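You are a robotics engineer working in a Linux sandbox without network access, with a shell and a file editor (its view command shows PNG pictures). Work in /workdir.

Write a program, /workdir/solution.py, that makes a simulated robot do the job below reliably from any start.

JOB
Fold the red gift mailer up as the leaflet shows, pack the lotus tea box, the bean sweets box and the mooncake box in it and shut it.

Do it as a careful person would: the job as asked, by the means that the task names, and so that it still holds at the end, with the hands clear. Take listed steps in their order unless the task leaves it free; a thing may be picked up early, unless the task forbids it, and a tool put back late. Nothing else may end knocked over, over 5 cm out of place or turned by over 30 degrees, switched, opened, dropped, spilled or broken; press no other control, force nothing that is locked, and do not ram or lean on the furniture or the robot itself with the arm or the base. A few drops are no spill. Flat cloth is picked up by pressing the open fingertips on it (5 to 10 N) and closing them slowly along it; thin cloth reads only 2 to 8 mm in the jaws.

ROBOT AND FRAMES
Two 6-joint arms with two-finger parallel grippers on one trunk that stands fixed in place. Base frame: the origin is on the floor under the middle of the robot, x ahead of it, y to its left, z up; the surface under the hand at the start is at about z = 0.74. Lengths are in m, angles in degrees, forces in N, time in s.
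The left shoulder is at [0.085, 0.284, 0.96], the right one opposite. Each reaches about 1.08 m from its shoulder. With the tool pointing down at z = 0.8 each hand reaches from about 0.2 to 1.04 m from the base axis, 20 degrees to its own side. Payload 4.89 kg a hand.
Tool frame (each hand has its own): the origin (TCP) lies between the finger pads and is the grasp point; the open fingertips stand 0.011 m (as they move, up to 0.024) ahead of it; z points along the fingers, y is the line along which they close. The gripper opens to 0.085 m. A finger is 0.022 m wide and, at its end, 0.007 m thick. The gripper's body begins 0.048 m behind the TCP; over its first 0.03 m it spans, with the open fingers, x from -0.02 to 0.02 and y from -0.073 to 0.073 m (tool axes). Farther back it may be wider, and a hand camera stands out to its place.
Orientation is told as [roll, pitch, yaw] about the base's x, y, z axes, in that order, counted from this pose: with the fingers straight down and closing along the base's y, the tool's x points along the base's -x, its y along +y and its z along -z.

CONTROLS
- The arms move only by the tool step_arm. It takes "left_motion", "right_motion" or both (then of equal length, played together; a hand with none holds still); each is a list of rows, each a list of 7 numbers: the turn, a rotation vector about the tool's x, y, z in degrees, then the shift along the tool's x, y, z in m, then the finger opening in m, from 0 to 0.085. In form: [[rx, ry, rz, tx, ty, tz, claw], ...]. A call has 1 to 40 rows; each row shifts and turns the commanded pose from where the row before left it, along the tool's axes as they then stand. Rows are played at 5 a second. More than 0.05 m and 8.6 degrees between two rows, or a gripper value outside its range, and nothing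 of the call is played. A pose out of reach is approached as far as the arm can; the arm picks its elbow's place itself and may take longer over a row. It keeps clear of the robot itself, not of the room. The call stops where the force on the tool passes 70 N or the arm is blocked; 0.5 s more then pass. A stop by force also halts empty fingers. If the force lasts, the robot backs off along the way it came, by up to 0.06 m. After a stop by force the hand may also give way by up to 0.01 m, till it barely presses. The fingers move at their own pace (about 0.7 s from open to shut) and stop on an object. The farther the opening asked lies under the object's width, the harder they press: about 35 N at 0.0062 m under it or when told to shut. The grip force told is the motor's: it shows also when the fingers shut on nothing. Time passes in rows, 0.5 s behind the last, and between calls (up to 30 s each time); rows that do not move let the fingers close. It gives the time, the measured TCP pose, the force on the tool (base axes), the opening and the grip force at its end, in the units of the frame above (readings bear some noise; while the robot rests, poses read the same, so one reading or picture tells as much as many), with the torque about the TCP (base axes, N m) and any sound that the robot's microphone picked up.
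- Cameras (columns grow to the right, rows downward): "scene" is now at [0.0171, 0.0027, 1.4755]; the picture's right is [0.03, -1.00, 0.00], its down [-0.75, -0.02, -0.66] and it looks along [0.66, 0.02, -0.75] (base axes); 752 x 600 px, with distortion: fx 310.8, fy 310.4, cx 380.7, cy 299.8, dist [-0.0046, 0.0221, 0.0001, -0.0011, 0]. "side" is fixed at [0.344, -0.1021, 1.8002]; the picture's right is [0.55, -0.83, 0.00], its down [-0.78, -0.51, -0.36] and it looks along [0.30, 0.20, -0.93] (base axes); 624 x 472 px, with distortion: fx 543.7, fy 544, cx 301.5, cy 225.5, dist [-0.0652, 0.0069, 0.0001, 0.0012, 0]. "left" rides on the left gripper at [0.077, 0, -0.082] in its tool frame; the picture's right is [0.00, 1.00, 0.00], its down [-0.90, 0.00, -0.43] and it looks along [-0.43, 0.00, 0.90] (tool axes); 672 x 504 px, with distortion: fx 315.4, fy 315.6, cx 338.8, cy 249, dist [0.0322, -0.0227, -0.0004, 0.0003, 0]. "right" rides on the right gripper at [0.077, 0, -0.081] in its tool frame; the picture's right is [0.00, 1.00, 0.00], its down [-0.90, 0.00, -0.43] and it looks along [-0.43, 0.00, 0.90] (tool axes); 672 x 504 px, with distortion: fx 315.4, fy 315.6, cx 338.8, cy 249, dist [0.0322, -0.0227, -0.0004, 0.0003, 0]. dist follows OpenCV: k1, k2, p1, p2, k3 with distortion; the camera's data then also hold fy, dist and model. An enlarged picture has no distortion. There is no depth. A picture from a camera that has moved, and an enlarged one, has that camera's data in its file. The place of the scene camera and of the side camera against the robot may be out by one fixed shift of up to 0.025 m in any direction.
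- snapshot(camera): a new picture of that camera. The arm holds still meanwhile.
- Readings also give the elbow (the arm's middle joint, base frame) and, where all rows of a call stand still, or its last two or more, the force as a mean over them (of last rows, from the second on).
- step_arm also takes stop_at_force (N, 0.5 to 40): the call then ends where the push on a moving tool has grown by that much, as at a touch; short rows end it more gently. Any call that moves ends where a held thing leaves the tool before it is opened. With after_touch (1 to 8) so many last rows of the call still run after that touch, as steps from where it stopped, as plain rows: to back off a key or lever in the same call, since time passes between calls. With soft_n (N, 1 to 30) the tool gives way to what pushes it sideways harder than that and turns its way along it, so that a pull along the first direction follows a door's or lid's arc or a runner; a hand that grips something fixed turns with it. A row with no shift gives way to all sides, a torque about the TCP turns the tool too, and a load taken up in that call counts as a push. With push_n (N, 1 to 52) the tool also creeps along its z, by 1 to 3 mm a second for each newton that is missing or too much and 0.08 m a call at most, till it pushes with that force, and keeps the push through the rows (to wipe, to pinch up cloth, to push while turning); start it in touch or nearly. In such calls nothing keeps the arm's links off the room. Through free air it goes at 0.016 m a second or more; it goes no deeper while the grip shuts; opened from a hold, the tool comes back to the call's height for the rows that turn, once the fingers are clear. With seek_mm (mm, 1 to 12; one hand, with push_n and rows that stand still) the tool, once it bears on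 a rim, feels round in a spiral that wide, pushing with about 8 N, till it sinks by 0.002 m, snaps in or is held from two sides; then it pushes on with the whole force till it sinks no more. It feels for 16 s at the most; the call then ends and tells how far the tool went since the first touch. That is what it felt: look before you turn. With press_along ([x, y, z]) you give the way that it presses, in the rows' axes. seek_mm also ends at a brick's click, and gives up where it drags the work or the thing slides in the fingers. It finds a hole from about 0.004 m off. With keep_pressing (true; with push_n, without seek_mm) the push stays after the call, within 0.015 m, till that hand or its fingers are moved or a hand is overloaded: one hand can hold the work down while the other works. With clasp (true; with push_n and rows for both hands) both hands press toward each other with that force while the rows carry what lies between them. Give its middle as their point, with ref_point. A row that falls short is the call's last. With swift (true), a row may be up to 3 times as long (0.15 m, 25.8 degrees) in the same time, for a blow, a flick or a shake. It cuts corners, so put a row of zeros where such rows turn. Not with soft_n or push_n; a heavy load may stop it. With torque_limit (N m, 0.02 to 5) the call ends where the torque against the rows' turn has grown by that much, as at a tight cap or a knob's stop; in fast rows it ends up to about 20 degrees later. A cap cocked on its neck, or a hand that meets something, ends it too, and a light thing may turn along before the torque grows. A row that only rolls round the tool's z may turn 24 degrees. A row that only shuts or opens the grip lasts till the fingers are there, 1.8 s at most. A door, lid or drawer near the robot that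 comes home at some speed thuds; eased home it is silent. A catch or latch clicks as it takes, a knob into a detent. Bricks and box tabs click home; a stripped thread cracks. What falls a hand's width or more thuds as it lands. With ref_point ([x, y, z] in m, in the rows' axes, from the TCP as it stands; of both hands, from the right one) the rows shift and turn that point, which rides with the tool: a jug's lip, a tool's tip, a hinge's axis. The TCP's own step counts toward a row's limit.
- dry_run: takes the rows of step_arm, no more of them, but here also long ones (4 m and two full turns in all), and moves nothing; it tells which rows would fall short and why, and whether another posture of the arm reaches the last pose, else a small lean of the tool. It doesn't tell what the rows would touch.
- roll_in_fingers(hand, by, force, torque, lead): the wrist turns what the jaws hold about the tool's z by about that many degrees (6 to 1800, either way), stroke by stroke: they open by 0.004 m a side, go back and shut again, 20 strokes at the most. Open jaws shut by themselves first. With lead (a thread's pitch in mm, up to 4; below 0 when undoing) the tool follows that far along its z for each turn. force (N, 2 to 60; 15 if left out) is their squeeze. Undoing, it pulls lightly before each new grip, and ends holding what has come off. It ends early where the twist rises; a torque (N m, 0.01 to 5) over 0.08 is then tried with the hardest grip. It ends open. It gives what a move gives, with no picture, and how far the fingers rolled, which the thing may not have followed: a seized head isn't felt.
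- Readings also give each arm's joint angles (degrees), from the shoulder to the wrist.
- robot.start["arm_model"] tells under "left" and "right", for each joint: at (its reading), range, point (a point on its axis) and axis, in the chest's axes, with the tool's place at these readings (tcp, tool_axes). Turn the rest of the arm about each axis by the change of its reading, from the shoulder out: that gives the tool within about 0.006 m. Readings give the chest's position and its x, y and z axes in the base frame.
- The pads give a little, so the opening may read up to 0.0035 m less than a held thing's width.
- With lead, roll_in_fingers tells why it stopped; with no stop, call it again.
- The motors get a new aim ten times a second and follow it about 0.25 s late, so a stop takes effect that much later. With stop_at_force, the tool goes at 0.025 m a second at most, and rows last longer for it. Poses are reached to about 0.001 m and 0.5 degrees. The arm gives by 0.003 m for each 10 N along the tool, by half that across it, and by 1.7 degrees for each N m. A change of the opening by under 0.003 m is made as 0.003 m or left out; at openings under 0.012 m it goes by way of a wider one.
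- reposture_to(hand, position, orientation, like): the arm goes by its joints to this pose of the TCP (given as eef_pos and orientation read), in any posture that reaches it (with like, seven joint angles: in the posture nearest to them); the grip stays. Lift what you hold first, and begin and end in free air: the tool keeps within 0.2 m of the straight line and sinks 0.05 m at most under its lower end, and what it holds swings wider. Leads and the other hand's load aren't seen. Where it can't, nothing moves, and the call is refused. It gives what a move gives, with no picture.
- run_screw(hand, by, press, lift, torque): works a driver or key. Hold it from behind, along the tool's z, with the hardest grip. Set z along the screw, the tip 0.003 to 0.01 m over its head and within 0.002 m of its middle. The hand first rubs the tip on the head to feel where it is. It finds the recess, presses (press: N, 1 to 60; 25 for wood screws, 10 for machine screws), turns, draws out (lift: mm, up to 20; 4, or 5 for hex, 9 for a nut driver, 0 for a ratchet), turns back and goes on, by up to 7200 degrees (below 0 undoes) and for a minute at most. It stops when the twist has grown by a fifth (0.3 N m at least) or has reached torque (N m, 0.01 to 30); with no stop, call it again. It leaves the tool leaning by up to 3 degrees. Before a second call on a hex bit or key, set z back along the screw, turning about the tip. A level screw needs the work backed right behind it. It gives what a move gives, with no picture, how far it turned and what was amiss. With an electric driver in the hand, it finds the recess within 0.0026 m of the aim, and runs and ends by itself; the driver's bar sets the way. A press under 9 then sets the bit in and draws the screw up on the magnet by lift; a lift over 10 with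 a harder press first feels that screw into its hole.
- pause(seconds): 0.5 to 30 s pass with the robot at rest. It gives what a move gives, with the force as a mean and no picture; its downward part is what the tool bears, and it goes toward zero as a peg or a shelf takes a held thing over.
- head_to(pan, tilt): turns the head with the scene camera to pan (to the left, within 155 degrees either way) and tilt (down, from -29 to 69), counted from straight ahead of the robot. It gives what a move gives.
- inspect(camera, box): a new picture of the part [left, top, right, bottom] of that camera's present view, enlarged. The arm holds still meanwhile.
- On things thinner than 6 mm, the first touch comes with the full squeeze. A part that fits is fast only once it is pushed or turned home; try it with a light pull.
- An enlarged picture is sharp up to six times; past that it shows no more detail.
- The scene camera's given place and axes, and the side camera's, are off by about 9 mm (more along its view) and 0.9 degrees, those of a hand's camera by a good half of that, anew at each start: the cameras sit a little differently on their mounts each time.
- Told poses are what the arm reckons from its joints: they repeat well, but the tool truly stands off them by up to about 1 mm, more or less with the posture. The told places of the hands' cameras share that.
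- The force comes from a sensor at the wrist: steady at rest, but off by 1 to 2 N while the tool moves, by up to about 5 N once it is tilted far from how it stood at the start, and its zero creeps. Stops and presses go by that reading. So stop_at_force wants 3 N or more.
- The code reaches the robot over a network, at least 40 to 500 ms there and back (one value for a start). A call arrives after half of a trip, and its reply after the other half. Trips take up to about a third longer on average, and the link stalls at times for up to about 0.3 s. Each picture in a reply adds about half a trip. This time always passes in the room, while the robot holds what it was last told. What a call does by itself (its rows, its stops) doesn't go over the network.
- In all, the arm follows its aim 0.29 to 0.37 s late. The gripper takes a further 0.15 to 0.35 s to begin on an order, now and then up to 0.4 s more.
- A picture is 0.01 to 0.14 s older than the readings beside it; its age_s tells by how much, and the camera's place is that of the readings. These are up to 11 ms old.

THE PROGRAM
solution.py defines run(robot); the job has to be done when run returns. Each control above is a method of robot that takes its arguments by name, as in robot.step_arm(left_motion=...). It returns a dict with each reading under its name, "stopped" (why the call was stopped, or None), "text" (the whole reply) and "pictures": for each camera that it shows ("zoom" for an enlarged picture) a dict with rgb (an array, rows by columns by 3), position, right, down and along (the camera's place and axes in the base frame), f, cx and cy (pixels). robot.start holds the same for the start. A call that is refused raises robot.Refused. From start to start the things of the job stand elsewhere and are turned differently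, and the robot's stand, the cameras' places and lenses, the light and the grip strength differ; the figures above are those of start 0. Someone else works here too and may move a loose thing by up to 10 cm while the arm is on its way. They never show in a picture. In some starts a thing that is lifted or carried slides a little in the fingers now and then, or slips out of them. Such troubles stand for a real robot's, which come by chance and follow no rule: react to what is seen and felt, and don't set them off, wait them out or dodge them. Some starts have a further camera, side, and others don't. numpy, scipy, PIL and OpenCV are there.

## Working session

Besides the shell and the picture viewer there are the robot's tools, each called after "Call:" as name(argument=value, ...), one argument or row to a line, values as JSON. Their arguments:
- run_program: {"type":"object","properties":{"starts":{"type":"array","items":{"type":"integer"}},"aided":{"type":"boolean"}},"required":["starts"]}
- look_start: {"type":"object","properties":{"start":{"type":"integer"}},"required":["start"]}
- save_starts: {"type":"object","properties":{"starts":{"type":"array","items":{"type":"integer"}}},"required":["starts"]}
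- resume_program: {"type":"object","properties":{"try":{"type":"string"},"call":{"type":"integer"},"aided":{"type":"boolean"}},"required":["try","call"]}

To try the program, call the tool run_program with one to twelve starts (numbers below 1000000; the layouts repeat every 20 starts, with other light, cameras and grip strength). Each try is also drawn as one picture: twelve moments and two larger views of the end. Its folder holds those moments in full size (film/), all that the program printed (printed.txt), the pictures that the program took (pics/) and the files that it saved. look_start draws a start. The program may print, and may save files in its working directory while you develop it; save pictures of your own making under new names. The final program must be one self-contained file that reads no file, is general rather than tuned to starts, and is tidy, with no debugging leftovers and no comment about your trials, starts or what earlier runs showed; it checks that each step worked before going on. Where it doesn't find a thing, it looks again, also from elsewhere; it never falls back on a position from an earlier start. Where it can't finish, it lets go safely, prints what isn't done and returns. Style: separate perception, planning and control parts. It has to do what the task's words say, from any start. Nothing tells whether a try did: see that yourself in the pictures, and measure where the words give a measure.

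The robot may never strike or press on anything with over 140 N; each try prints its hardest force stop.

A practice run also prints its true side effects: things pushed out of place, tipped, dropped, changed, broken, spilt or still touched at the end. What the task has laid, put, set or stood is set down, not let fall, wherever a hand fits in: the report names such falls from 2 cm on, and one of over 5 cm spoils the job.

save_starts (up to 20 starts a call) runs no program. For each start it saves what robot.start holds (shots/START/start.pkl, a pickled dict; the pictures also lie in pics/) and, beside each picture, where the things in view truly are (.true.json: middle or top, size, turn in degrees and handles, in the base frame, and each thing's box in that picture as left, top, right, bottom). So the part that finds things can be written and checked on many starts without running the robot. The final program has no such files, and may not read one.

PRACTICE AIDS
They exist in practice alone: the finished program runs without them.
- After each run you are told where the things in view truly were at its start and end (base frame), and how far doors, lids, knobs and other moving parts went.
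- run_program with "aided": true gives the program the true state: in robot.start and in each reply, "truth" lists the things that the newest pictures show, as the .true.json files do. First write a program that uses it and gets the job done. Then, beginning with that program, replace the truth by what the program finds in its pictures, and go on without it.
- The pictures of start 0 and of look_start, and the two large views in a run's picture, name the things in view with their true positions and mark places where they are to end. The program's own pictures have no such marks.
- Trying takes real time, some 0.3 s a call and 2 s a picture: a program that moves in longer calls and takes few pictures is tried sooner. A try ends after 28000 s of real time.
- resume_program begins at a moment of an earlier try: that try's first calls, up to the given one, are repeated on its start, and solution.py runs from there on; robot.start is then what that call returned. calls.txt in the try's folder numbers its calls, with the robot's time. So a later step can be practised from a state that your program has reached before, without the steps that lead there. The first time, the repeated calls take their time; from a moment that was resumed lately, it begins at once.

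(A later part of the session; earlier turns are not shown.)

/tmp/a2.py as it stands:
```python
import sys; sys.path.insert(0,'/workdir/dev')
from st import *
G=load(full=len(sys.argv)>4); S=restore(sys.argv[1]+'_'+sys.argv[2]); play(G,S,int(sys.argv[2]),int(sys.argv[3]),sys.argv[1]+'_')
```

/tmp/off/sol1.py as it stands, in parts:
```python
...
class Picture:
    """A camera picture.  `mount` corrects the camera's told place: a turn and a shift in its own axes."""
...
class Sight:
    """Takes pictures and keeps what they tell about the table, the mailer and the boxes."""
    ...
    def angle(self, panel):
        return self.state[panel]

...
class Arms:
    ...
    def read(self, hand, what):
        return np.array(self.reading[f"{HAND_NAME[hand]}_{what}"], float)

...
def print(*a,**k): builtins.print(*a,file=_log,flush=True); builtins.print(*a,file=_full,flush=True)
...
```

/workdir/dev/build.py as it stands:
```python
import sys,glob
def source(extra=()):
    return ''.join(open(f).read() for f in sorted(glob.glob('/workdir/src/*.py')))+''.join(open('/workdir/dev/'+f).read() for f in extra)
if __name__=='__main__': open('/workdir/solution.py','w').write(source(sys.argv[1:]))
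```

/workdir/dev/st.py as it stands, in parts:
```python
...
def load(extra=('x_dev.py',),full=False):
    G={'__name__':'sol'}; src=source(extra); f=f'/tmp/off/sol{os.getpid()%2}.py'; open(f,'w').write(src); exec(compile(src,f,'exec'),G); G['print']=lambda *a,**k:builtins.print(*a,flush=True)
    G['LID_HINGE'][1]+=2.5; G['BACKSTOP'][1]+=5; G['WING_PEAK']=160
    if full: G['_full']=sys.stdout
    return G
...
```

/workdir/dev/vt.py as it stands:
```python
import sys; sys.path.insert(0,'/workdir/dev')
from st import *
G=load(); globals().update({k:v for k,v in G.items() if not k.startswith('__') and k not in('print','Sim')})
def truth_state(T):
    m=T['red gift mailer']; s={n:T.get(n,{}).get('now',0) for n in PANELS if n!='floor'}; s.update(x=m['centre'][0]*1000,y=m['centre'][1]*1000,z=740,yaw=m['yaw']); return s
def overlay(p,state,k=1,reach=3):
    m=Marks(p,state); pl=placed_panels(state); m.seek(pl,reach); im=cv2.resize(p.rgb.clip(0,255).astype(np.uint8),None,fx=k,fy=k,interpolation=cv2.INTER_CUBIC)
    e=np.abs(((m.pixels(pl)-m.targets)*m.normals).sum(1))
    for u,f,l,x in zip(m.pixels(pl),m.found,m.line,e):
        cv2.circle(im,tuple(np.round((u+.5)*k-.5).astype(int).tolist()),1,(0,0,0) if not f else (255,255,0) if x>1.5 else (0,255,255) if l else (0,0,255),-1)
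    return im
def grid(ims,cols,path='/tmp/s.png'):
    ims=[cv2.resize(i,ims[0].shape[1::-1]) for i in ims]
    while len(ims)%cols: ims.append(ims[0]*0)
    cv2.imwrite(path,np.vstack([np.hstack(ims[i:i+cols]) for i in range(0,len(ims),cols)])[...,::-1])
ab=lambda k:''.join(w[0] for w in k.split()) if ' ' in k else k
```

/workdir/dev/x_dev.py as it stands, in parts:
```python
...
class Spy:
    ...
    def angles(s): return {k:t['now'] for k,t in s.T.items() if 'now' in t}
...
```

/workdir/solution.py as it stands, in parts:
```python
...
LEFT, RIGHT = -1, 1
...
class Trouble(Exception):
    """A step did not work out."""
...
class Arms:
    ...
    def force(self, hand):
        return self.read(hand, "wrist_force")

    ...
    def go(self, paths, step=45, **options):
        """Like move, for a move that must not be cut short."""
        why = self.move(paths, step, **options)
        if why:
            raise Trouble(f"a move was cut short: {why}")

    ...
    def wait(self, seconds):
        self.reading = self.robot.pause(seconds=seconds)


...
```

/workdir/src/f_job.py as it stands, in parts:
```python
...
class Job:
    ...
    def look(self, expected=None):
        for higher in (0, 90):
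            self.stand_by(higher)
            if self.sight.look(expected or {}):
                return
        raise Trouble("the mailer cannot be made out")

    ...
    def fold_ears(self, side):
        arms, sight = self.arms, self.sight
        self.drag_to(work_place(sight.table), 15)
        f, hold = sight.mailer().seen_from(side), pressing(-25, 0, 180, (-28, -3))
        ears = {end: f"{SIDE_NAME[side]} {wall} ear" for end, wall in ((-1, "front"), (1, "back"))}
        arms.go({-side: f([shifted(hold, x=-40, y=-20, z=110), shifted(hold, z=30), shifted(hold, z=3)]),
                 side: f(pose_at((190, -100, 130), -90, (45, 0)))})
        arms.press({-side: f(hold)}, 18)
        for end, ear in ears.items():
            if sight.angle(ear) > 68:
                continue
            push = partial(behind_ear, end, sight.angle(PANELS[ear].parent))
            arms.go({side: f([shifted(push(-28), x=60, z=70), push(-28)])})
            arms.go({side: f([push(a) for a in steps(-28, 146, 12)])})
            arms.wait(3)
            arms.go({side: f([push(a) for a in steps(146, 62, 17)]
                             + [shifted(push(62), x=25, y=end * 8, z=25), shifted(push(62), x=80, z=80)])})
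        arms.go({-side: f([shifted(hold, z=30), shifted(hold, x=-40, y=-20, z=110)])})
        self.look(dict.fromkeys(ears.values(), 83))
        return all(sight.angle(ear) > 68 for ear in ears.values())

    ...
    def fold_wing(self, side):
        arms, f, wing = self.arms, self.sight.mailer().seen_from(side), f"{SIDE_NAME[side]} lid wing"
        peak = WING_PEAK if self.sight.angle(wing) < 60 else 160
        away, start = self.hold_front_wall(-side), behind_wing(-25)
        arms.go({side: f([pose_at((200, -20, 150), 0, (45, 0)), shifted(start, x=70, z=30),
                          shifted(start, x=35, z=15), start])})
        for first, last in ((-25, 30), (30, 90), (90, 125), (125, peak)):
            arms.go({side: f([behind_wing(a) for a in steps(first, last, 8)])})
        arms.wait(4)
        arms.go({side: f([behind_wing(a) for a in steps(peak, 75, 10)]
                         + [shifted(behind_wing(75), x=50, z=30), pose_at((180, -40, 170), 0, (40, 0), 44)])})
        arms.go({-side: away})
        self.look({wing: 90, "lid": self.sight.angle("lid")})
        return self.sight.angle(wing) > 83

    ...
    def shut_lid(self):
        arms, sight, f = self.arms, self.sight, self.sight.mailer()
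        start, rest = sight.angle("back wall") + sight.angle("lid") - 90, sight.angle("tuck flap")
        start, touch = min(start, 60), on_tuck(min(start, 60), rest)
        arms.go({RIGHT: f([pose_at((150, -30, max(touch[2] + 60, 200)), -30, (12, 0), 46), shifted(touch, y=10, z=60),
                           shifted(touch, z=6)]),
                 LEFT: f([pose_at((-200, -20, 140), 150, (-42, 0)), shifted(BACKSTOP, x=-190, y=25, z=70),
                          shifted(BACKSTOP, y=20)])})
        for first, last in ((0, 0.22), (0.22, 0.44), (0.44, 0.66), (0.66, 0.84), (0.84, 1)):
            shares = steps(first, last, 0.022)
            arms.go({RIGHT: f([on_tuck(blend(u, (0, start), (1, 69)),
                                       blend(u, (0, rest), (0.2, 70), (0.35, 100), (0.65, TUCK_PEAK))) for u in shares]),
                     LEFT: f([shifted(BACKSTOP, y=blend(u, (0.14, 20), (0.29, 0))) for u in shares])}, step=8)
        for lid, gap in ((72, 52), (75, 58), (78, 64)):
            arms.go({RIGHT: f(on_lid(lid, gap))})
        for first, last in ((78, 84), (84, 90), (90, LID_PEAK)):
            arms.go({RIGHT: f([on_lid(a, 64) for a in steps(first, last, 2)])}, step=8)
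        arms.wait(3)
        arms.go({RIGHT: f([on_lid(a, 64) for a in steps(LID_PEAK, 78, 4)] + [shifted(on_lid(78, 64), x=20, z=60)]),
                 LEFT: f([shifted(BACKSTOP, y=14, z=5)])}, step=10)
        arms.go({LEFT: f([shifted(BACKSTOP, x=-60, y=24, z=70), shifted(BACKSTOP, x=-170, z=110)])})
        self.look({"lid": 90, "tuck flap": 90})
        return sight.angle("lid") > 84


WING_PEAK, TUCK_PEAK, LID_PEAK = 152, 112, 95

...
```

```bash
cd /workdir; python3 - <<'E'
p='/workdir/src/f_job.py'; s=open(p).read()
s=s.replace('LID_PEAK = 152,','LID_PEAK = 156,').replace('else 160','else 164').replace('angle(wing) > 83','angle(wing) > 86')
open(p,'w').write(s)
E
(python3 /tmp/a2.py L15 11 15 f | cut -c1-170 | grep -A17 "shut the" > /tmp/o1 &  python3 /tmp/a2.py L1 2 3 f | cut -c1-170 | tail -15 > /tmp/o2; wait); cat /tmp/o1 /tmp/o2
```

```text
-- shut the lid
#35 t101 L 0,91,44.8 F0,0,0 | R 1,71,205.6 F-0,-0,0 w46 @591,-0,-91 
#36 t104 L 0,80,45.1 F0,-0,0 | R 0,30,174.6 F0,-1,4 w46 @592,-0,-91 bw90 lid13 tf74
#37 t107 L -0,70,44.7 F0,1,-0 | R 0,8,146.7 F-0,-3,6 w46 @593,-0,-91 bw88 lid31 tf103
#38 t110 L 0,69,44.8 F-0,3,-0 | R 0,-8,122.6 F0,-4,5 w46 @594,-0,-91 lid46 tf115
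#39 t112 L 0,68,45.1 F-0,4,-0 | R -0,-21,103.6 F0,-5,3 w46 @596,0,-91 bw91 lid56 tf112
#40 t115 L 0,68,44.9 F-0,5,0 | R 0,-25,84.1 F-0,-5,2 w46 @596,0,-91 lid68
#41 t116 L -0,70,44.8 F0,-0,-0 | R 0,-32,80.2 F-0,1,3 w52 @593,-0,-91 lid70 tf100
#42 t117 L 0,71,44.8 F-0,-0,0 | R 0,-35,79.0 F0,1,3 w58 @592,-0,-91 lid72
#43 t118 L 0,73,44.8 F-0,-0,-0 | R 0,-39,78.7 F0,1,3 w64 @590,-0,-91 lid75 tf98
#44 t120 L 0,73,44.8 F-0,0,-0 | R 0,-40,71.4 F0,-0,3 w64 @590,-0,-91 lid82 tf95
#45 t121 L 0,73,44.8 F-0,-0,0 | R -0,-41,63.9 F0,-0,2 w64 @590,0,-91 lid88 tf90
#46 t123 L 0,73,44.8 F-0,-0,-0 | R 0,-41,60.1 F-0,-1,8 w64 @590,0,-91 lid92 tf88
#47 t126 L 0,73,44.8 F0,0,0 | R 0,-41,60.1 F0,-1,9 w64 @590,0,-91 
#48 t129 L -1,88,50.6 F-0,-0,0 | R 19,-37,137.4 F-0,-0,0 w64 @589,-0,-91 bw85 lid53 tf65
#49 t131 L -170,73,154.6 F-0,-0,0 | R 19,-37,137.4 F0,0,-0 w64 @589,-0,-91 
#50 t136  @589,-0,-91 
#51 t136 lid: False F9 @589,-0,-91 lid53 tf65 l:50,3,13,-0 b:-53,4,12,1 m:-2,3,14,-0 
-- shut the lid
#52 t142 L -0,91,44.7 F0,-0,0 | R 0,-25,139.3 F0,0,0 w46 @589,-0,-91 
#53 t145 L 1,81,45.2 F-0,-0,0 | R -0,-28,122.2 F0,-1,0 w46 @589,-0,-91 lid57 tf72
#54 t148 L 0,72,44.6 F-0,4,-0 | R -0,-21,104.7 F-0,-4,1 w46 @590,-0,-91 bw87 lid59 tf103
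#55 t151 L 0,72,44.4 F0,5,0 | R -0,-19,95.7 F-0,-4,2 w46 @590,-0,-91 lid65 tf109
#56 t154 L 0,73,44.7 F0,5,-1 | R 0,-20,90.3 F0,-4,1 w46 @589,-0,-91 bw85 lid68
#57 t157 L 0,73,44.9 F-0,4,-1 | R -0,-20,83.8 F0,-4,1 w46 @589,-0,-91 lid72 tf111
#58 t158 L 0,73,45.2 F0,0,-0 | R -0,-29,79.5 F-0,1,2 w52 @588,-0,-91 lid76 tf94
#59 t159 L 0,74,45.2 F-0,-0,0 | R -0,-32,79.3 F-0,1,2 w58 @586,-0,-91 lid78
#60 t160 L 0,75,45.2 F0,-0,0 | R 0,-36,78.7 F-0,0,2 w64 @585,-0,-91 lid80
#61 t161 L 0,75,45.2 F-0,-0,0 | R -0,-38,70.9 F1,-0,2 w64 @585,-0,-91 bw87 lid86 tf90
#62 t163 L 0,75,45.2 F0,-0,-0 | R -0,-39,63.6 F-0,-1,2 w64 @585,-0,-91 lid92 tf86
#63 t164 L 0,75,45.2 F0,-0,0 | R 0,-39,60.0 F-1,-0,9 w64 @586,-0,-91 lid94
#64 t167 L 0,74,45.2 F-0,-0,-0 | R 0,-39,60.0 F-0,-1,9 w64 @586,-0,-91 bw89
#65 t171 L 0,89,49.8 F-0,0,0 | R 20,-37,137.3 F-0,-0,0 w64 @586,-1,-91 bw85 lid55 tf65
#66 t172 L -170,74,154.8 F0,-0,0 | R 20,-37,137.3 F0,-0,0 w64 @586,-1,-91 
#67 t177  @586,-1,-91 
#68 t178 lid: False F9 @586,-1,-91 lid55 l:50,3,13,-0 b:-53,4,12,1 m:-3,3,14,-0 
-- shut the lid
#69 t184 L -0,91,45.0 F0,-0,0 | R 0,-27,136.5 F-0,-0,0 w46 @586,-1,-91 
#70 t187 L 1,79,45.2 F0,0,0 | R -0,-30,118.9 F0,-0,0 w46 @586,-1,-91 lid59 tf71
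#71 t190 L -0,72,44.6 F-0,4,-1 | R -0,-21,102.6 F0,-3,2 w46 @586,-1,-91 lid62 tf102
#72 t193 L 0,73,44.7 F-0,5,-1 | R -0,-19,94.3 F-0,-4,1 w46 @585,-1,-91 lid66 tf109
#73 t196 L 0,73,44.9 F0,5,-1 | R -0,-20,89.0 F-0,-4,1 w46 @585,-1,-91 lid69
#74 t198 L -0,73,44.6 F0,5,0 | R 0,-21,84.1 F-0,-4,1 w46 @585,-1,-91 lid72
#75 t199 L 0,73,44.6 F-0,-0,0 | R 0,-28,79.5 F0,1,2 w52 @583,-0,-91 lid76 tf93
#76 t200 L -0,75,44.6 F0,0,-0 | R 0,-32,78.2 F-0,0,2 w58 @582,-0,-91 lid79
#77 t201 L 0,76,44.6 F0,-0,-0 | R 0,-35,77.5 F-0,0,2 w64 @581,-0,-91 lid81
#78 t203 L 0,76,44.6 F-0,-0,0 | R 0,-37,71.4 F-0,-0,2 w64 @581,-0,-91 lid86 tf90
#79 t204 L -0,76,44.6 F0,0,0 | R 0,-38,64.1 F-0,-1,2 w64 @581,-0,-91 bw87 lid92 tf86
#80 t206 L -0,75,44.6 F0,0,0 | R 0,-38,60.0 F1,-1,9 w64 @581,-0,-91 lid95 tf84
#81 t209 L 0,75,44.6 F0,0,0 | R 0,-39,60.0 F0,-1,9 w64 @582,-0,-91 
#82 t212 L 0,90,49.8 F-0,-0,0 | R 20,-36,137.2 F0,-0,0 w64 @581,-1,-91 bw85 lid56 tf65
#83 t214 L -170,75,154.5 F0,-0,-0 | R 20,-36,137.2 F-0,0,0 w64 @581,-1,-91 
#84 t219  @581,-1,-91 
#85 t219 lid: False F9 @581,-1,-91  l:51,3,13,-0 b:-53,4,12,1 m:-2,3,14,-1 
-- shut the lid
#86 t225 L 0,91,44.9 F0,0,0 | R -0,-28,135.1 F0,0,0 w46 @581,-1,-91 
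#87 t228 L -0,80,45.1 F-0,-0,0 | R 0,-30,118.3 F0,-1,0 w46 @582,-1,-91 lid59 tf71
#88 t231 L -0,72,45.5 F-0,5,-1 | R -0,-21,102.4 F0,-4,1 w46 @582,-0,-91 lid62 tf103
#89 t234 L -0,73,45.0 F0,5,1 | R 0,-19,94.4 F-0,-4,1 w46 @581,-0,-91 lid67 tf109
#90 t237 L -0,73,44.9 F-0,5,-0 | R 0,-20,88.7 F0,-4,1 w46 @581,-1,-91 lid70
#91 t240 L -0,73,45.1 F-0,5,-1 | R -0,-20,84.0 F0,-5,1 w46 @581,-1,-91 lid73 tf111
#92 t241 L -0,74,45.3 F-0,-0,0 | R 0,-28,80.1 F-0,1,2 w52 @579,-0,-91 lid76 tf93
#93 t242 L -0,75,45.3 F-0,-0,0 | R -0,-32,78.2 F0,1,2 w58 @577,-0,-91 lid79
#94 t243 L -0,76,45.3 F-0,-0,0 | R -0,-35,77.9 F-0,0,1 w64 @576,-0,-91 lid81
#95 t244 L -0,76,45.3 F0,0,-0 | R 0,-37,71.1 F-0,-0,2 w64 @576,-1,-91 lid87 tf89
#96 t246 L -0,76,45.3 F-0,0,-0 | R 0,-38,64.0 F0,-0,2 w64 @577,-1,-91 lid93 tf86
#97 t247 L -0,75,45.3 F-0,-0,0 | R -0,-38,59.9 F1,-1,10 w64 @577,-0,-91 lid96 tf83
#98 t250 L -0,75,45.3 F0,-0,0 | R -0,-38,59.8 F0,-1,10 w64 @577,-0,-91 bw87
#99 t254 L -0,89,49.8 F0,-0,0 | R 20,-36,137.7 F0,-0,0 w64 @577,-0,-91 bw85 lid71 tf93
#100 t256 L -170,75,154.7 F0,-0,-0 | R 20,-36,137.7 F0,-0,0 w64 @577,-0,-91 
#101 t260  @577,-0,-91 
#102 t261 lid: False F10 @577,-0,-91 lid71 tf93 l:51,3,13,-0 b:-53,4,12,1 m:-2,3,14,-0 
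#15 t26 L -30,-106,15.1 F-0,0,-0 | R 110,259,25.4 F0,0,0 @407,0,-90 
#16 t27 L -30,-102,-2.0 F0,-0,4 | R 110,263,25.4 F-0,-0,0 @403,0,-90 tilt15 fw-5 bw-2
#17 t28 L -30,-102,-2.1 F0,-1,3 | R 55,263,24.9 F0,0,-0 @403,0,-90 tilt15 
#18 t31 L -30,13,10.7 F0,0,2 | R 55,259,24.7 F0,0,-1 @407,0,-90 tilt3 fw2 bw6 lid5
#19 t32 L -30,12,7.2 F-1,-0,22 | R 57,259,24.7 F0,0,-1 @407,0,-90 fw0 bw9 lid7
#20 t36 L -30,12,7.2 F-1,0,22 | R 58,228,110.2 F-0,0,-0 @407,0,-89 bw36
#21 t37 L -148,-18,11.1 F0,-0,-0 w34 | R 61,232,110.2 F-0,-0,0 @402,2,-89 tilt2 bw33 lid5
#22 t38 L -148,-19,7.9 F-0,-0,25 w34 | R 61,232,110.2 F0,0,0 @403,2,-89 
#23 t40 L -148,-19,8.0 F2,-1,14 w34 | R 62,232,110.2 F0,-0,-0 @403,2,-89 
#24 t43 L -149,-18,8.0 F1,-1,16 w34 | R 57,-93,124.0 F-0,0,1 @396,1,-91 bw133 lid16 tf2
#25 t47 L -150,-18,8.0 F2,0,7 w34 | R 58,-88,123.9 F-1,1,0 @392,0,-93 lid14
#26 t50 L -150,-18,8.0 F0,-0,14 w34 @391,-0,-93 bw74 lid3 tf0
#27 t51 L -149,-18,47.8 F-0,0,-0 w34 @391,-0,-93 
#28 t55  @391,-0,-93 
#29 t55 back wall: True F25 @391,-0,-93 bw74 lid3  
```

```bash
cd /workdir; sed -i "s/^G=load()/G=load(())/" dev/vt.py; cat > /tmp/v1.py <<'E'
import sys; sys.path.insert(0,'/workdir/dev')
from vt import *
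EX={35:{},59:{},115:{'left lid wing':0},128:{'left lid wing':90},147:{'right lid wing':90,'tuck flap':45},166:{'lid':90,'tuck flap':90}}
for n,e in [(2,{}),(2,{'right outer wall':90,'right wall top':83,'right inner wall':97}),(115,{'left lid wing':90,'lid':0}),(115,{'tuck flap':45,'lid':0}),(128,{'left lid wing':90,'lid':0}),(147,{'right lid wing':90,'tuck flap':45,'lid':0}),(166,{'lid':90,'tuck flap':90})]:
  for off in (0,70):
    D=pickle.load(open(f'/workdir/runs/021_start18/look_{n:03d}.pkl','rb')); V=Sight(None); V.state=dict(D['state']); V.state['x']+=off*.6; V.state['y']-=off*.8
    V.hand_pictures=lambda:[Picture(c,p,D['mounts'][c]) for c,p in D['pics'].items()]; t=time.time(); r=V.look(e); T=truth_state(D['truth'])
    print(n,off,r,round(V.support,2),[round(V.state[k]-T[k],1) for k in('x','y','yaw')],{ab(k):(round(V.state[k]),round(T[k])) for k in e},round(time.time()-t,1))
E
python3 /tmp/v1.py | sed 's/np.float64//g'
```

```text
2 0 True 0.83 [(-0.8), (0.3), (0.4)] {} 0.2
2 70 True 0.83 [(-0.8), (0.3), (0.4)] {} 0.2
2 0 True 0.83 [(-0.9), (0.3), (0.3)] {'row': (0, 0), 'rwt': (8, 0), 'riw': (-8, 0)} 0.2
2 70 True 0.83 [(-0.8), (0.3), (0.4)] {'row': (0, 0), 'rwt': (7, 0), 'riw': (-6, 0)} 0.2
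115 0 True 0.71 [(-1.0), (0.2), (-0.1)] {'llw': (0, 0), 'lid': (-1, -1)} 0.2
115 70 True 0.71 [(-1.0), (0.2), (-0.1)] {'llw': (1, 0), 'lid': (-1, -1)} 0.2
115 0 True 0.71 [(-1.0), (0.2), (-0.0)] {'tf': (1, 1), 'lid': (-1, -1)} 0.2
115 70 True 0.71 [(-1.0), (0.2), (-0.0)] {'tf': (1, 1), 'lid': (-1, -1)} 0.2
128 0 True 0.71 [(-0.6), (-0.7), (0.4)] {'llw': (94, 94), 'lid': (-1, 0)} 0.2
128 70 True 0.71 [(-0.7), (-0.7), (0.4)] {'llw': (94, 94), 'lid': (-1, 0)} 0.2
147 0 True 0.72 [(-0.4), (0.1), (-0.5)] {'rlw': (97, 96), 'tf': (48, 46), 'lid': (-3, -1)} 0.2
147 70 True 0.72 [(-0.4), (0.1), (-0.5)] {'rlw': (97, 96), 'tf': (48, 46), 'lid': (-3, -1)} 0.2
166 0 True 0.69 [(-0.2), (0.2), (0.3)] {'lid': (48, 47), 'tf': (56, 58)} 0.2
166 70 True 0.69 [(-0.2), (0.2), (0.3)] {'lid': (48, 47), 'tf': (56, 58)} 0.2
```

```bash
cd /workdir; python3 - <<'E'
p='/workdir/src/f_job.py'; s=open(p).read()
s=s.replace('''        arms.wait(3)
        arms.go({RIGHT: f([on_lid''','''        arms.wait(LID_DWELL)
        arms.go({RIGHT: f([on_lid''').replace('LID_PEAK = 156, 112, 95','LID_PEAK, LID_DWELL = 156, 112, 95, 3')
s=s.replace('''for u in shares])}, step=8)
''','''for u in shares])}, step=8)
            if np.linalg.norm(arms.force(RIGHT)) > 16:
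                raise Trouble("the lid is caught")
''')
open(p,'w').write(s)
E
cat > dev/x5.py <<'E'
def tune(J):
    global LID_DWELL,LID_PEAK
    if SID%2: LID_DWELL,LID_PEAK=12,97
    w,f=J.to_do[-1]; n=[0]
    def g():
        n[0]+=1
        if n[0]>2: return True
        r=f()
        if r: J.arms.wait(15); print('after 15 s',J.robot.angles()['lid'],J.robot.angles()['tuck flap'])
        return r
    J.to_do[-1]=w,g
E
python3 dev/build.py x_dev.py x5.py; python3 -c "import ast;ast.parse(open('solution.py').read())"
```

```text
(no output)
```

Call:
run_program(
  starts=[25,23,35,38,22,27],
  aided=true,
)

```text
start 25: the program ran to its end; ended at 449 s after 287 calls; force stops 0; side effects: none; picture: runs/023_start25/film.png
truly, at the start (base frame, m): red gift mailer middle [0.479, 0.139, 0.741], turned 149.0 degrees; lotus tea box middle [0.531, -0.168, 0.75], turned 88.0 degrees; red gift mailer inside top [0.477, 0.136, 0.743], turned 149.0 degrees; bean sweets box middle [0.558, 0.343, 0.749], turned 70.0 degrees; mooncake box middle [0.422, 0.356, 0.751], turned 38.0 degrees; red gift mailer left lid wing middle [0.481, -0.065, 0.741], turned to 0.0 degrees (shut 90.0, open 0.0); red gift mailer left back ear middle [0.534, 0.006, 0.741], turned to 0.0 degrees (shut 90.0, open 0.0); red gift mailer right front ear middle [0.424, 0.272, 0.741], turned to -0.0 degrees (shut 90.0, open 0.0); red gift mailer left inner wall middle [0.646, 0.041, 0.741], turned to 0.0 degrees (shut 90.0, open 0.0); red gift mailer left wall top middle [0.617, 0.058, 0.741], turned to 0.0 degrees (shut 90.0, open 0.0); red gift mailer left outer wall middle [0.587, 0.076, 0.741], turned to -0.0 degrees (shut 90.0, open 0.0); red gift mailer front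 wall middle [0.524, 0.215, 0.741], turned to 0.0 degrees (shut 90.0, open 0.0); red gift mailer lid middle [0.39, -0.011, 0.741], turned to -0.0 degrees (shut 90.0, open 0.0); red gift mailer back wall middle [0.434, 0.063, 0.741], turned to -0.0 degrees (shut 90.0, open 0.0); red gift mailer tuck flap middle [0.348, -0.082, 0.741], turned to -0.0 degrees (shut 90.0, open 0.0); red gift mailer left front ear middle [0.622, 0.156, 0.741], turned to -0.0 degrees (shut 90.0, open 0.0)
truly, at the end (base frame, m): red gift mailer middle [0.593, -0.005, 0.741], turned -91.0 degrees; lotus tea box middle [0.594, -0.054, 0.753], turned 88.0 degrees; red gift mailer inside top [0.597, -0.005, 0.743], turned -91.0 degrees; bean sweets box middle [0.552, 0.419, 0.749], turned 90.0 degrees; mooncake box middle [0.422, 0.356, 0.751], turned 38.0 degrees; red gift mailer left lid wing middle [0.654, 0.1, 0.86], turned to 0.1 degrees (shut 90.0, open 0.0); red gift mailer right lid wing middle [0.651, -0.111, 0.86], turned to 0.1 degrees (shut 90.0, open 0.0); red gift mailer left wall top middle [0.594, 0.085, 0.805], turned to 80.5 degrees (shut 90.0, open 0.0); red gift mailer right wall top middle [0.592, -0.095, 0.805], turned to 81.3 degrees (shut 90.0, open 0.0); red gift mailer left front ear middle [0.563, 0.086, 0.772], turned to 89.5 degrees (shut 90.0, open 0.0); red gift mailer right front ear middle [0.561, -0.095, 0.772], turned to 89.5 degrees (shut 90.0, open 0.0); red gift mailer left outer wall middle [0.594, 0.089, 0.773], turned to 89.6 degrees (shut 90.0, open 0.0); red gift mailer right outer wall middle [0.592, -0.098, 0.773], turned to 89.6 degrees (shut 90.0, open 0.0); red gift mailer left inner wall middle [0.594, 0.082, 0.775], turned to 98.8 degrees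 (shut 90.0, open 0.0); red gift mailer right inner wall middle [0.592, -0.091, 0.775], turned to 98.0 degrees (shut 90.0, open 0.0); red gift mailer left back ear middle [0.626, 0.085, 0.772], turned to 89.5 degrees (shut 90.0, open 0.0)
truly, parts that move: red gift mailer left lid wing turns from 90 (shut) to 0 (open) degrees: 0 at the start, 0 to 0.1 on the way, 0.1 at the end; red gift mailer left back ear turns from 90 (shut) to 0 (open) degrees: 0 at the start, -3 to 140.9 on the way, 89.5 at the end; red gift mailer right front ear turns from 90 (shut) to 0 (open) degrees: -0 at the start, -4.3 to 147.3 on the way, 89.5 at the end; red gift mailer left inner wall turns from 90 (shut) to 0 (open) degrees: 0 at the start, 0 to 106.6 on the way, 98.8 at the end; red gift mailer left wall top turns from 90 (shut) to 0 (open) degrees: 0 at the start, 0 to 98.6 on the way, 80.5 at the end; red gift mailer left outer wall turns from 90 (shut) to 0 (open) degrees: -0 at the start, -0.1 to 90.4 on the way, 89.6 at the end; red gift mailer front wall turns from 90 (shut) to 0 (open) degrees: 0 at the start, -4.2 to 136.9 on the way, 89.4 at the end; red gift mailer lid turns from 90 (shut) to 0 (open) degrees: -0 at the start, -5.4 to 13.1 on the way, -0.9 at the end

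start 23: the program ran to its end; ended at 339 s after 173 calls; force stops 0; side effects: none; picture: runs/023_start23/film.png
truly, at the start (base frame, m): red gift mailer middle [0.767, -0.094, 0.741], turned 11.0 degrees; lotus tea box middle [0.609, -0.331, 0.75], turned -130.0 degrees; red gift mailer inside top [0.766, -0.09, 0.743], turned 11.0 degrees; bean sweets box middle [0.853, 0.269, 0.749], turned 175.0 degrees; mooncake box middle [0.99, 0.284, 0.751], turned 171.0 degrees; red gift mailer left inner wall middle [0.576, -0.129, 0.741], turned to 0.0 degrees (shut 90.0, open 0.0); red gift mailer left wall top middle [0.61, -0.123, 0.741], turned to 0.0 degrees (shut 90.0, open 0.0); red gift mailer left front ear middle [0.67, -0.2, 0.741], turned to -0.0 degrees (shut 90.0, open 0.0); red gift mailer left outer wall middle [0.644, -0.117, 0.741], turned to -0.0 degrees (shut 90.0, open 0.0); red gift mailer tuck flap middle [0.72, 0.159, 0.741], turned to -0.0 degrees (shut 90.0, open 0.0); red gift mailer left back ear middle [0.638, -0.03, 0.741], turned to 0.0 degrees (shut 90.0, open 0.0); red gift mailer left lid wing middle [0.632, 0.059, 0.741], turned to 0.0 degrees (shut 90.0, open 0.0); red gift mailer front wall middle [0.783, -0.18, 0.741], turned to 0.0 degrees (shut 90.0, open 0.0); red gift mailer lid middle [0.735, 0.078, 0.741], turned to -0.0 degrees (shut 90.0, open 0.0); red gift mailer back wall middle [0.751, -0.007, 0.741], turned to -0.0 degrees (shut 90.0, open 0.0); red gift mailer right lid wing middle [0.839, 0.097, 0.741], turned to 0.0 degrees (shut 90.0, open 0.0)
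truly, at the end (base frame, m): red gift mailer middle [0.543, 0.005, 0.793], turned -108.0 degrees; lotus tea box middle [0.63, -0.42, 0.75], turned -90.0 degrees; red gift mailer inside top [0.546, 0.005, 0.79], turned -108.0 degrees; bean sweets box middle [0.813, 0.399, 0.749], turned -90.0 degrees; mooncake box middle [0.99, 0.284, 0.751], turned 171.0 degrees; red gift mailer right wall top middle [0.55, -0.134, 0.815], turned to 57.0 degrees (shut 90.0, open 0.0); red gift mailer left front ear middle [0.588, 0.095, 0.842], turned to 68.7 degrees (shut 90.0, open 0.0); red gift mailer right front ear middle [0.531, -0.087, 0.84], turned to 85.3 degrees (shut 90.0, open 0.0); red gift mailer right inner wall middle [0.575, -0.114, 0.823], turned to 37.8 degrees (shut 90.0, open 0.0); red gift mailer left inner wall middle [0.605, 0.189, 0.795], turned to 0.8 degrees (shut 90.0, open 0.0); red gift mailer left wall top middle [0.594, 0.157, 0.794], turned to 1.0 degrees (shut 90.0, open 0.0); red gift mailer right outer wall middle [0.531, -0.109, 0.803], turned to 52.1 degrees (shut 90.0, open 0.0); red gift mailer left outer wall middle [0.582, 0.124, 0.794], turned to 1.0 degrees (shut 90.0, open 0.0); red gift mailer front wall middle [0.547, 0.004, 0.862], turned to 80.8 degrees (shut 90.0, open 0.0); red gift mailer right back ear middle [0.565, -0.1, 0.767], turned to 80.5 degrees (shut 90.0, open 0.0); red gift mailer left back ear middle [0.622, 0.078, 0.767], turned to 83.2 degrees (shut 90.0, open 0.0)
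truly, parts that move: red gift mailer left inner wall turns from 90 (shut) to 0 (open) degrees: 0 at the start, 0 to 0.8 on the way, 0.8 at the end; red gift mailer left wall top turns from 90 (shut) to 0 (open) degrees: 0 at the start, 0 to 1 on the way, 1 at the end; red gift mailer left front ear turns from 90 (shut) to 0 (open) degrees: -0 at the start, -5.8 to 148.8 on the way, 68.7 at the end; red gift mailer left outer wall turns from 90 (shut) to 0 (open) degrees: -0 at the start, -0 to 5.6 on the way, 1 at the end; red gift mailer tuck flap turns from 90 (shut) to 0 (open) degrees: -0 at the start, -0 to 1.8 on the way, 1.4 at the end; red gift mailer left back ear turns from 90 (shut) to 0 (open) degrees: 0 at the start, -3.3 to 145.5 on the way, 83.2 at the end; red gift mailer left lid wing turns from 90 (shut) to 0 (open) degrees: 0 at the start, 0 to 0.1 on the way, 0.1 at the end; red gift mailer front wall turns from 90 (shut) to 0 (open) degrees: 0 at the start, -3.9 to 137.7 on the way, 80.8 at the end

start 35: the program ran to its end; ended at 343 s after 199 calls; force stops 0; side effects: none; picture: runs/023_start35/film.png
truly, at the start (base frame, m): red gift mailer middle [0.702, -0.042, 0.741], turned 100.0 degrees; lotus tea box middle [0.464, -0.282, 0.75], turned -117.0 degrees; red gift mailer inside top [0.698, -0.042, 0.743], turned 100.0 degrees; bean sweets box middle [0.724, 0.348, 0.749], turned -156.0 degrees; mooncake box middle [0.445, 0.34, 0.751], turned 159.0 degrees; red gift mailer left back ear middle [0.637, -0.17, 0.741], turned to 0.0 degrees (shut 90.0, open 0.0); red gift mailer left lid wing middle [0.549, -0.177, 0.741], turned to 0.0 degrees (shut 90.0, open 0.0); red gift mailer left outer wall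 middle [0.724, -0.165, 0.741], turned to -0.0 degrees (shut 90.0, open 0.0); red gift mailer left wall top middle [0.73, -0.199, 0.741], turned to 0.0 degrees (shut 90.0, open 0.0); red gift mailer left inner wall middle [0.736, -0.233, 0.741], turned to 0.0 degrees (shut 90.0, open 0.0); red gift mailer right inner wall middle [0.667, 0.149, 0.741], turned to 0.0 degrees (shut 90.0, open 0.0); red gift mailer back wall middle [0.615, -0.058, 0.741], turned to -0.0 degrees (shut 90.0, open 0.0); red gift mailer lid middle [0.53, -0.073, 0.741], turned to -0.0 degrees (shut 90.0, open 0.0); red gift mailer right wall top middle [0.673, 0.115, 0.741], turned to 0.0 degrees (shut 90.0, open 0.0); red gift mailer left front ear middle [0.808, -0.139, 0.741], turned to -0.0 degrees (shut 90.0, open 0.0); red gift mailer right back ear middle [0.596, 0.056, 0.741], turned to 0.0 degrees (shut 90.0, open 0.0)
truly, at the end (base frame, m): red gift mailer middle [0.479, -0.021, 0.797], turned -86.0 degrees; lotus tea box middle [0.48, -0.381, 0.75], turned -90.0 degrees; red gift mailer inside top [0.482, -0.021, 0.793], turned -86.0 degrees; bean sweets box middle [0.724, 0.348, 0.749], turned -156.0 degrees; mooncake box middle [0.445, 0.34, 0.751], turned 159.0 degrees; red gift mailer right front ear middle [0.51, -0.112, 0.841], turned to 84.4 degrees (shut 90.0, open 0.0); red gift mailer right wall top middle [0.539, -0.149, 0.809], turned to 56.1 degrees (shut 90.0, open 0.0); red gift mailer left front ear middle [0.497, 0.08, 0.842], turned to 67.7 degrees (shut 90.0, open 0.0); red gift mailer right inner wall middle [0.554, -0.12, 0.812], turned to 45.6 degrees (shut 90.0, open 0.0); red gift mailer left inner wall middle [0.47, 0.173, 0.797], turned to 1.0 degrees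 (shut 90.0, open 0.0); red gift mailer right outer wall middle [0.51, -0.132, 0.802], turned to 51.3 degrees (shut 90.0, open 0.0); red gift mailer left wall top middle [0.47, 0.139, 0.797], turned to 1.2 degrees (shut 90.0, open 0.0); red gift mailer left outer wall middle [0.472, 0.104, 0.797], turned to 1.2 degrees (shut 90.0, open 0.0); red gift mailer front wall middle [0.495, -0.02, 0.864], turned to 79.6 degrees (shut 90.0, open 0.0); red gift mailer right back ear middle [0.528, -0.112, 0.766], turned to 81.0 degrees (shut 90.0, open 0.0); red gift mailer left back ear middle [0.516, 0.075, 0.766], turned to 81.2 degrees (shut 90.0, open 0.0)
truly, parts that move: red gift mailer left back ear turns from 90 (shut) to 0 (open) degrees: 0 at the start, -2.4 to 143.2 on the way, 81.2 at the end; red gift mailer left lid wing turns from 90 (shut) to 0 (open) degrees: 0 at the start, 0 to 0.1 on the way, 0.1 at the end; red gift mailer left outer wall turns from 90 (shut) to 0 (open) degrees: -0 at the start, -0 to 5.6 on the way, 1.2 at the end; red gift mailer left wall top turns from 90 (shut) to 0 (open) degrees: 0 at the start, 0 to 1.2 on the way, 1.2 at the end; red gift mailer left inner wall turns from 90 (shut) to 0 (open) degrees: 0 at the start, 0 to 1 on the way, 1 at the end; red gift mailer right inner wall turns from 90 (shut) to 0 (open) degrees: 0 at the start, 0 to 88.1 on the way, 45.6 at the end; red gift mailer back wall turns from 90 (shut) to 0 (open) degrees: -0 at the start, -0.8 to 88 on the way, 87.9 at the end; red gift mailer lid turns from 90 (shut) to 0 (open) degrees: -0 at the start, -3.2 to 12.4 on the way, -1.5 at the end

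start 38: the program ran to its end; ended at 290 s after 166 calls; force stops 0; side effects: none; picture: runs/023_start38/film.png
truly, at the start (base frame, m): red gift mailer middle [0.619, -0.025, 0.741], turned -83.0 degrees; lotus tea box middle [0.548, -0.388, 0.75], turned -63.0 degrees; red gift mailer inside top [0.623, -0.025, 0.743], turned -83.0 degrees; bean sweets box middle [0.614, 0.307, 0.749], turned -77.0 degrees; mooncake box middle [0.768, 0.234, 0.751], turned -139.0 degrees; red gift mailer right front ear middle [0.547, -0.149, 0.741], turned to -0.0 degrees (shut 90.0, open 0.0); red gift mailer right outer wall middle [0.634, -0.149, 0.741], turned to -0.0 degrees (shut 90.0, open 0.0); red gift mailer right wall top middle [0.638, -0.184, 0.741], turned to 0.0 degrees (shut 90.0, open 0.0); red gift mailer right inner wall middle [0.642, -0.218, 0.741], turned to 0.0 degrees (shut 90.0, open 0.0); red gift mailer front wall middle [0.532, -0.035, 0.741], turned to 0.0 degrees (shut 90.0, open 0.0); red gift mailer right back ear middle [0.719, -0.129, 0.741], turned to 0.0 degrees (shut 90.0, open 0.0); red gift mailer left inner wall middle [0.597, 0.168, 0.741], turned to 0.0 degrees (shut 90.0, open 0.0); red gift mailer left wall top middle [0.601, 0.134, 0.741], turned to 0.0 degrees (shut 90.0, open 0.0); red gift mailer back wall middle [0.707, -0.015, 0.741], turned to -0.0 degrees (shut 90.0, open 0.0); red gift mailer left front ear middle [0.52, 0.079, 0.741], turned to -0.0 degrees (shut 90.0, open 0.0); red gift mailer left outer wall middle [0.605, 0.099, 0.741], turned to -0.0 degrees (shut 90.0, open 0.0)
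truly, at the end (base frame, m): red gift mailer middle [0.461, -0.042, 0.797], turned -91.0 degrees; lotus tea box middle [0.548, -0.389, 0.75], turned -63.0 degrees; red gift mailer inside top [0.463, -0.043, 0.793], turned -91.0 degrees; bean sweets box middle [0.623, 0.398, 0.749], turned -90.0 degrees; mooncake box middle [0.763, 0.379, 0.751], turned -90.0 degrees; red gift mailer right front ear middle [0.484, -0.134, 0.841], turned to 86.0 degrees (shut 90.0, open 0.0); red gift mailer right wall top middle [0.511, -0.174, 0.808], turned to 56.3 degrees (shut 90.0, open 0.0); red gift mailer right inner wall middle [0.526, -0.145, 0.812], turned to 48.5 degrees (shut 90.0, open 0.0); red gift mailer right outer wall middle [0.484, -0.156, 0.802], turned to 51.7 degrees (shut 90.0, open 0.0); red gift mailer left inner wall middle [0.466, 0.152, 0.798], turned to 1.0 degrees (shut 90.0, open 0.0); red gift mailer front wall middle [0.477, -0.043, 0.864], turned to 79.8 degrees (shut 90.0, open 0.0); red gift mailer left front ear middle [0.486, 0.056, 0.842], turned to 68.6 degrees (shut 90.0, open 0.0); red gift mailer left wall top middle [0.464, 0.117, 0.797], turned to 1.1 degrees (shut 90.0, open 0.0); red gift mailer right back ear middle [0.502, -0.137, 0.766], turned to 80.5 degrees (shut 90.0, open 0.0); red gift mailer left outer wall middle [0.463, 0.082, 0.797], turned to 1.3 degrees (shut 90.0, open 0.0); red gift mailer right lid wing middle [0.59, -0.149, 0.742], turned to 1.0 degrees (shut 90.0, open 0.0)
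truly, parts that move: red gift mailer right front ear turns from 90 (shut) to 0 (open) degrees: -0 at the start, -4.1 to 150.8 on the way, 86 at the end; red gift mailer right outer wall turns from 90 (shut) to 0 (open) degrees: -0 at the start, -0 to 90.4 on the way, 51.7 at the end; red gift mailer right wall top turns from 90 (shut) to 0 (open) degrees: 0 at the start, 0 to 99.2 on the way, 56.3 at the end; red gift mailer right inner wall turns from 90 (shut) to 0 (open) degrees: 0 at the start, 0 to 89.7 on the way, 48.5 at the end; red gift mailer front wall turns from 90 (shut) to 0 (open) degrees: 0 at the start, -4.2 to 136.7 on the way, 79.8 at the end; red gift mailer right back ear turns from 90 (shut) to 0 (open) degrees: 0 at the start, -1.2 to 141.4 on the way, 80.5 at the end; red gift mailer left inner wall turns from 90 (shut) to 0 (open) degrees: 0 at the start, 0 to 1 on the way, 1 at the end; red gift mailer left wall top turns from 90 (shut) to 0 (open) degrees: 0 at the start, 0 to 1.3 on the way, 1.1 at the end

start 22: the program ran to its end; ended at 388 s after 205 calls; force stops 0; side effects: none; picture: runs/023_start22/film.png
truly, at the start (base frame, m): red gift mailer middle [0.616, -0.014, 0.741], turned 84.0 degrees; lotus tea box middle [0.826, -0.178, 0.75], turned 124.0 degrees; red gift mailer inside top [0.612, -0.013, 0.743], turned 84.0 degrees; bean sweets box middle [0.734, 0.243, 0.749], turned -141.0 degrees; mooncake box middle [0.527, 0.276, 0.751], turned 87.0 degrees; red gift mailer left inner wall middle [0.597, -0.207, 0.741], turned to 0.0 degrees (shut 90.0, open 0.0); red gift mailer left wall top middle [0.6, -0.173, 0.741], turned to 0.0 degrees (shut 90.0, open 0.0); red gift mailer left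 outer wall middle [0.604, -0.138, 0.741], turned to -0.0 degrees (shut 90.0, open 0.0); red gift mailer left front ear middle [0.691, -0.137, 0.741], turned to -0.0 degrees (shut 90.0, open 0.0); red gift mailer left back ear middle [0.519, -0.119, 0.741], turned to 0.0 degrees (shut 90.0, open 0.0); red gift mailer right inner wall middle [0.636, 0.18, 0.741], turned to 0.0 degrees (shut 90.0, open 0.0); red gift mailer right wall top middle [0.632, 0.145, 0.741], turned to 0.0 degrees (shut 90.0, open 0.0); red gift mailer front wall middle [0.704, -0.022, 0.741], turned to 0.0 degrees (shut 90.0, open 0.0); red gift mailer right back ear middle [0.542, 0.109, 0.741], turned to 0.0 degrees (shut 90.0, open 0.0); red gift mailer right outer wall middle [0.629, 0.111, 0.741], turned to -0.0 degrees (shut 90.0, open 0.0); red gift mailer left lid wing middle [0.432, -0.101, 0.741], turned to 0.0 degrees (shut 90.0, open 0.0)
truly, at the end (base frame, m): red gift mailer middle [0.446, -0.045, 0.796], turned -87.0 degrees; lotus tea box middle [0.809, -0.381, 0.75], turned 90.0 degrees; red gift mailer inside top [0.448, -0.045, 0.793], turned -87.0 degrees; bean sweets box middle [0.732, 0.379, 0.749], turned -90.0 degrees; mooncake box middle [0.533, 0.379, 0.751], turned 90.0 degrees; red gift mailer right front ear middle [0.475, -0.135, 0.841], turned to 85.9 degrees (shut 90.0, open 0.0); red gift mailer right wall top middle [0.504, -0.173, 0.809], turned to 56.7 degrees (shut 90.0, open 0.0); red gift mailer right inner wall middle [0.52, -0.143, 0.814], turned to 42.9 degrees (shut 90.0, open 0.0); red gift mailer right outer wall middle [0.476, -0.156, 0.802], turned to 51.9 degrees (shut 90.0, open 0.0); red gift mailer front wall middle [0.46, -0.044, 0.864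], turned to 79.9 degrees (shut 90.0, open 0.0); red gift mailer left inner wall middle [0.437, 0.149, 0.797], turned to 0.8 degrees (shut 90.0, open 0.0); red gift mailer left front ear middle [0.463, 0.055, 0.842], turned to 70.4 degrees (shut 90.0, open 0.0); red gift mailer left wall top middle [0.438, 0.115, 0.797], turned to 1.0 degrees (shut 90.0, open 0.0); red gift mailer right back ear middle [0.495, -0.136, 0.766], turned to 81.6 degrees (shut 90.0, open 0.0); red gift mailer left outer wall middle [0.439, 0.08, 0.797], turned to 1.1 degrees (shut 90.0, open 0.0); red gift mailer right lid wing middle [0.584, -0.142, 0.742], turned to 1.0 degrees (shut 90.0, open 0.0)
truly, parts that move: red gift mailer left inner wall turns from 90 (shut) to 0 (open) degrees: 0 at the start, 0 to 0.8 on the way, 0.8 at the end; red gift mailer left wall top turns from 90 (shut) to 0 (open) degrees: 0 at the start, 0 to 1 on the way, 1 at the end; red gift mailer left outer wall turns from 90 (shut) to 0 (open) degrees: -0 at the start, -0 to 5.7 on the way, 1.1 at the end; red gift mailer left front ear turns from 90 (shut) to 0 (open) degrees: -0 at the start, -3.7 to 152.1 on the way, 70.4 at the end; red gift mailer left back ear turns from 90 (shut) to 0 (open) degrees: 0 at the start, -3.1 to 141.5 on the way, 80.5 at the end; red gift mailer right inner wall turns from 90 (shut) to 0 (open) degrees: 0 at the start, 0 to 81.8 on the way, 42.9 at the end; red gift mailer right wall top turns from 90 (shut) to 0 (open) degrees: 0 at the start, 0 to 99.1 on the way, 56.7 at the end; red gift mailer front wall turns from 90 (shut) to 0 (open) degrees: 0 at the start, -3.8 to 136.5 on the way, 79.9 at the end

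start 27: the program ran to its end; ended at 714 s after 394 calls; force stops 1, the hardest at 70 N; side effects: none; picture: runs/023_start27/film.png
truly, at the start (base frame, m): red gift mailer middle [0.576, 0.024, 0.741], turned -36.0 degrees; lotus tea box middle [0.538, -0.237, 0.75], turned -128.0 degrees; red gift mailer inside top [0.578, 0.027, 0.743], turned -36.0 degrees; bean sweets box middle [0.803, 0.432, 0.749], turned 106.0 degrees; mooncake box middle [0.582, 0.359, 0.751], turned 10.0 degrees; red gift mailer right front ear middle [0.618, -0.114, 0.741], turned to -0.0 degrees (shut 90.0, open 0.0); red gift mailer front wall middle [0.524, -0.047, 0.741], turned to 0.0 degrees (shut 90.0, open 0.0); red gift mailer right outer wall middle [0.677, -0.05, 0.741], turned to -0.0 degrees (shut 90.0, open 0.0); red gift mailer left lid wing middle [0.594, 0.227, 0.741], turned to 0.0 degrees (shut 90.0, open 0.0); red gift mailer right wall top middle [0.705, -0.07, 0.741], turned to 0.0 degrees (shut 90.0, open 0.0); red gift mailer left front ear middle [0.432, 0.021, 0.741], turned to -0.0 degrees (shut 90.0, open 0.0); red gift mailer right inner wall middle [0.733, -0.09, 0.741], turned to 0.0 degrees (shut 90.0, open 0.0); red gift mailer tuck flap middle [0.727, 0.232, 0.741], turned to -0.0 degrees (shut 90.0, open 0.0); red gift mailer left back ear middle [0.534, 0.161, 0.741], turned to 0.0 degrees (shut 90.0, open 0.0); red gift mailer right back ear middle [0.72, 0.026, 0.741], turned to 0.0 degrees (shut 90.0, open 0.0); red gift mailer left outer wall middle [0.475, 0.097, 0.741], turned to -0.0 degrees (shut 90.0, open 0.0)
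truly, at the end (base frame, m): red gift mailer middle [0.588, -0.001, 0.741], turned -90.0 degrees; lotus tea box middle [0.587, -0.05, 0.753], turned -91.0 degrees; red gift mailer inside top [0.592, -0.001, 0.743], turned -90.0 degrees; bean sweets box middle [0.588, 0.05, 0.752], turned 91.0 degrees; mooncake box middle [0.59, 0.001, 0.754], turned 0.0 degrees; red gift mailer left lid wing middle [0.646, 0.104, 0.86], turned to 0.0 degrees (shut 90.0, open 0.0); red gift mailer right lid wing middle [0.647, -0.106, 0.86], turned to 0.0 degrees (shut 90.0, open 0.0); red gift mailer left wall top middle [0.587, 0.089, 0.805], turned to 80.5 degrees (shut 90.0, open 0.0); red gift mailer right wall top middle [0.588, -0.091, 0.805], turned to 90.0 degrees (shut 90.0, open 0.0); red gift mailer left front ear middle [0.556, 0.089, 0.772], turned to 89.5 degrees (shut 90.0, open 0.0); red gift mailer right front ear middle [0.556, -0.091, 0.772], turned to 89.5 degrees (shut 90.0, open 0.0); red gift mailer left outer wall middle [0.587, 0.092, 0.773], turned to 89.6 degrees (shut 90.0, open 0.0); red gift mailer right outer wall middle [0.588, -0.095, 0.773], turned to 89.6 degrees (shut 90.0, open 0.0); red gift mailer left inner wall middle [0.587, 0.085, 0.775], turned to 98.8 degrees (shut 90.0, open 0.0); red gift mailer right inner wall middle [0.588, -0.088, 0.774], turned to 89.4 degrees (shut 90.0, open 0.0); red gift mailer left back ear middle [0.619, 0.089, 0.772], turned to 89.5 degrees (shut 90.0, open 0.0)
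truly, parts that move: red gift mailer right front ear turns from 90 (shut) to 0 (open) degrees: -0 at the start, -5.3 to 146.3 on the way, 89.5 at the end; red gift mailer front wall turns from 90 (shut) to 0 (open) degrees: 0 at the start, -4.1 to 137.4 on the way, 89.6 at the end; red gift mailer right outer wall turns from 90 (shut) to 0 (open) degrees: -0 at the start, -0 to 90.4 on the way, 89.6 at the end; red gift mailer left lid wing turns from 90 (shut) to 0 (open) degrees: 0 at the start, 0 to 0 on the way, 0 at the end; red gift mailer right wall top turns from 90 (shut) to 0 (open) degrees: 0 at the start, 0 to 99.1 on the way, 90 at the end; red gift mailer left front ear turns from 90 (shut) to 0 (open) degrees: -0 at the start, -5.3 to 148 on the way, 89.5 at the end; red gift mailer right inner wall turns from 90 (shut) to 0 (open) degrees: 0 at the start, 0 to 102.1 on the way, 89.4 at the end; red gift mailer tuck flap turns from 90 (shut) to 0 (open) degrees: -0 at the start, -0 to 1.8 on the way, 1.3 at the end
```

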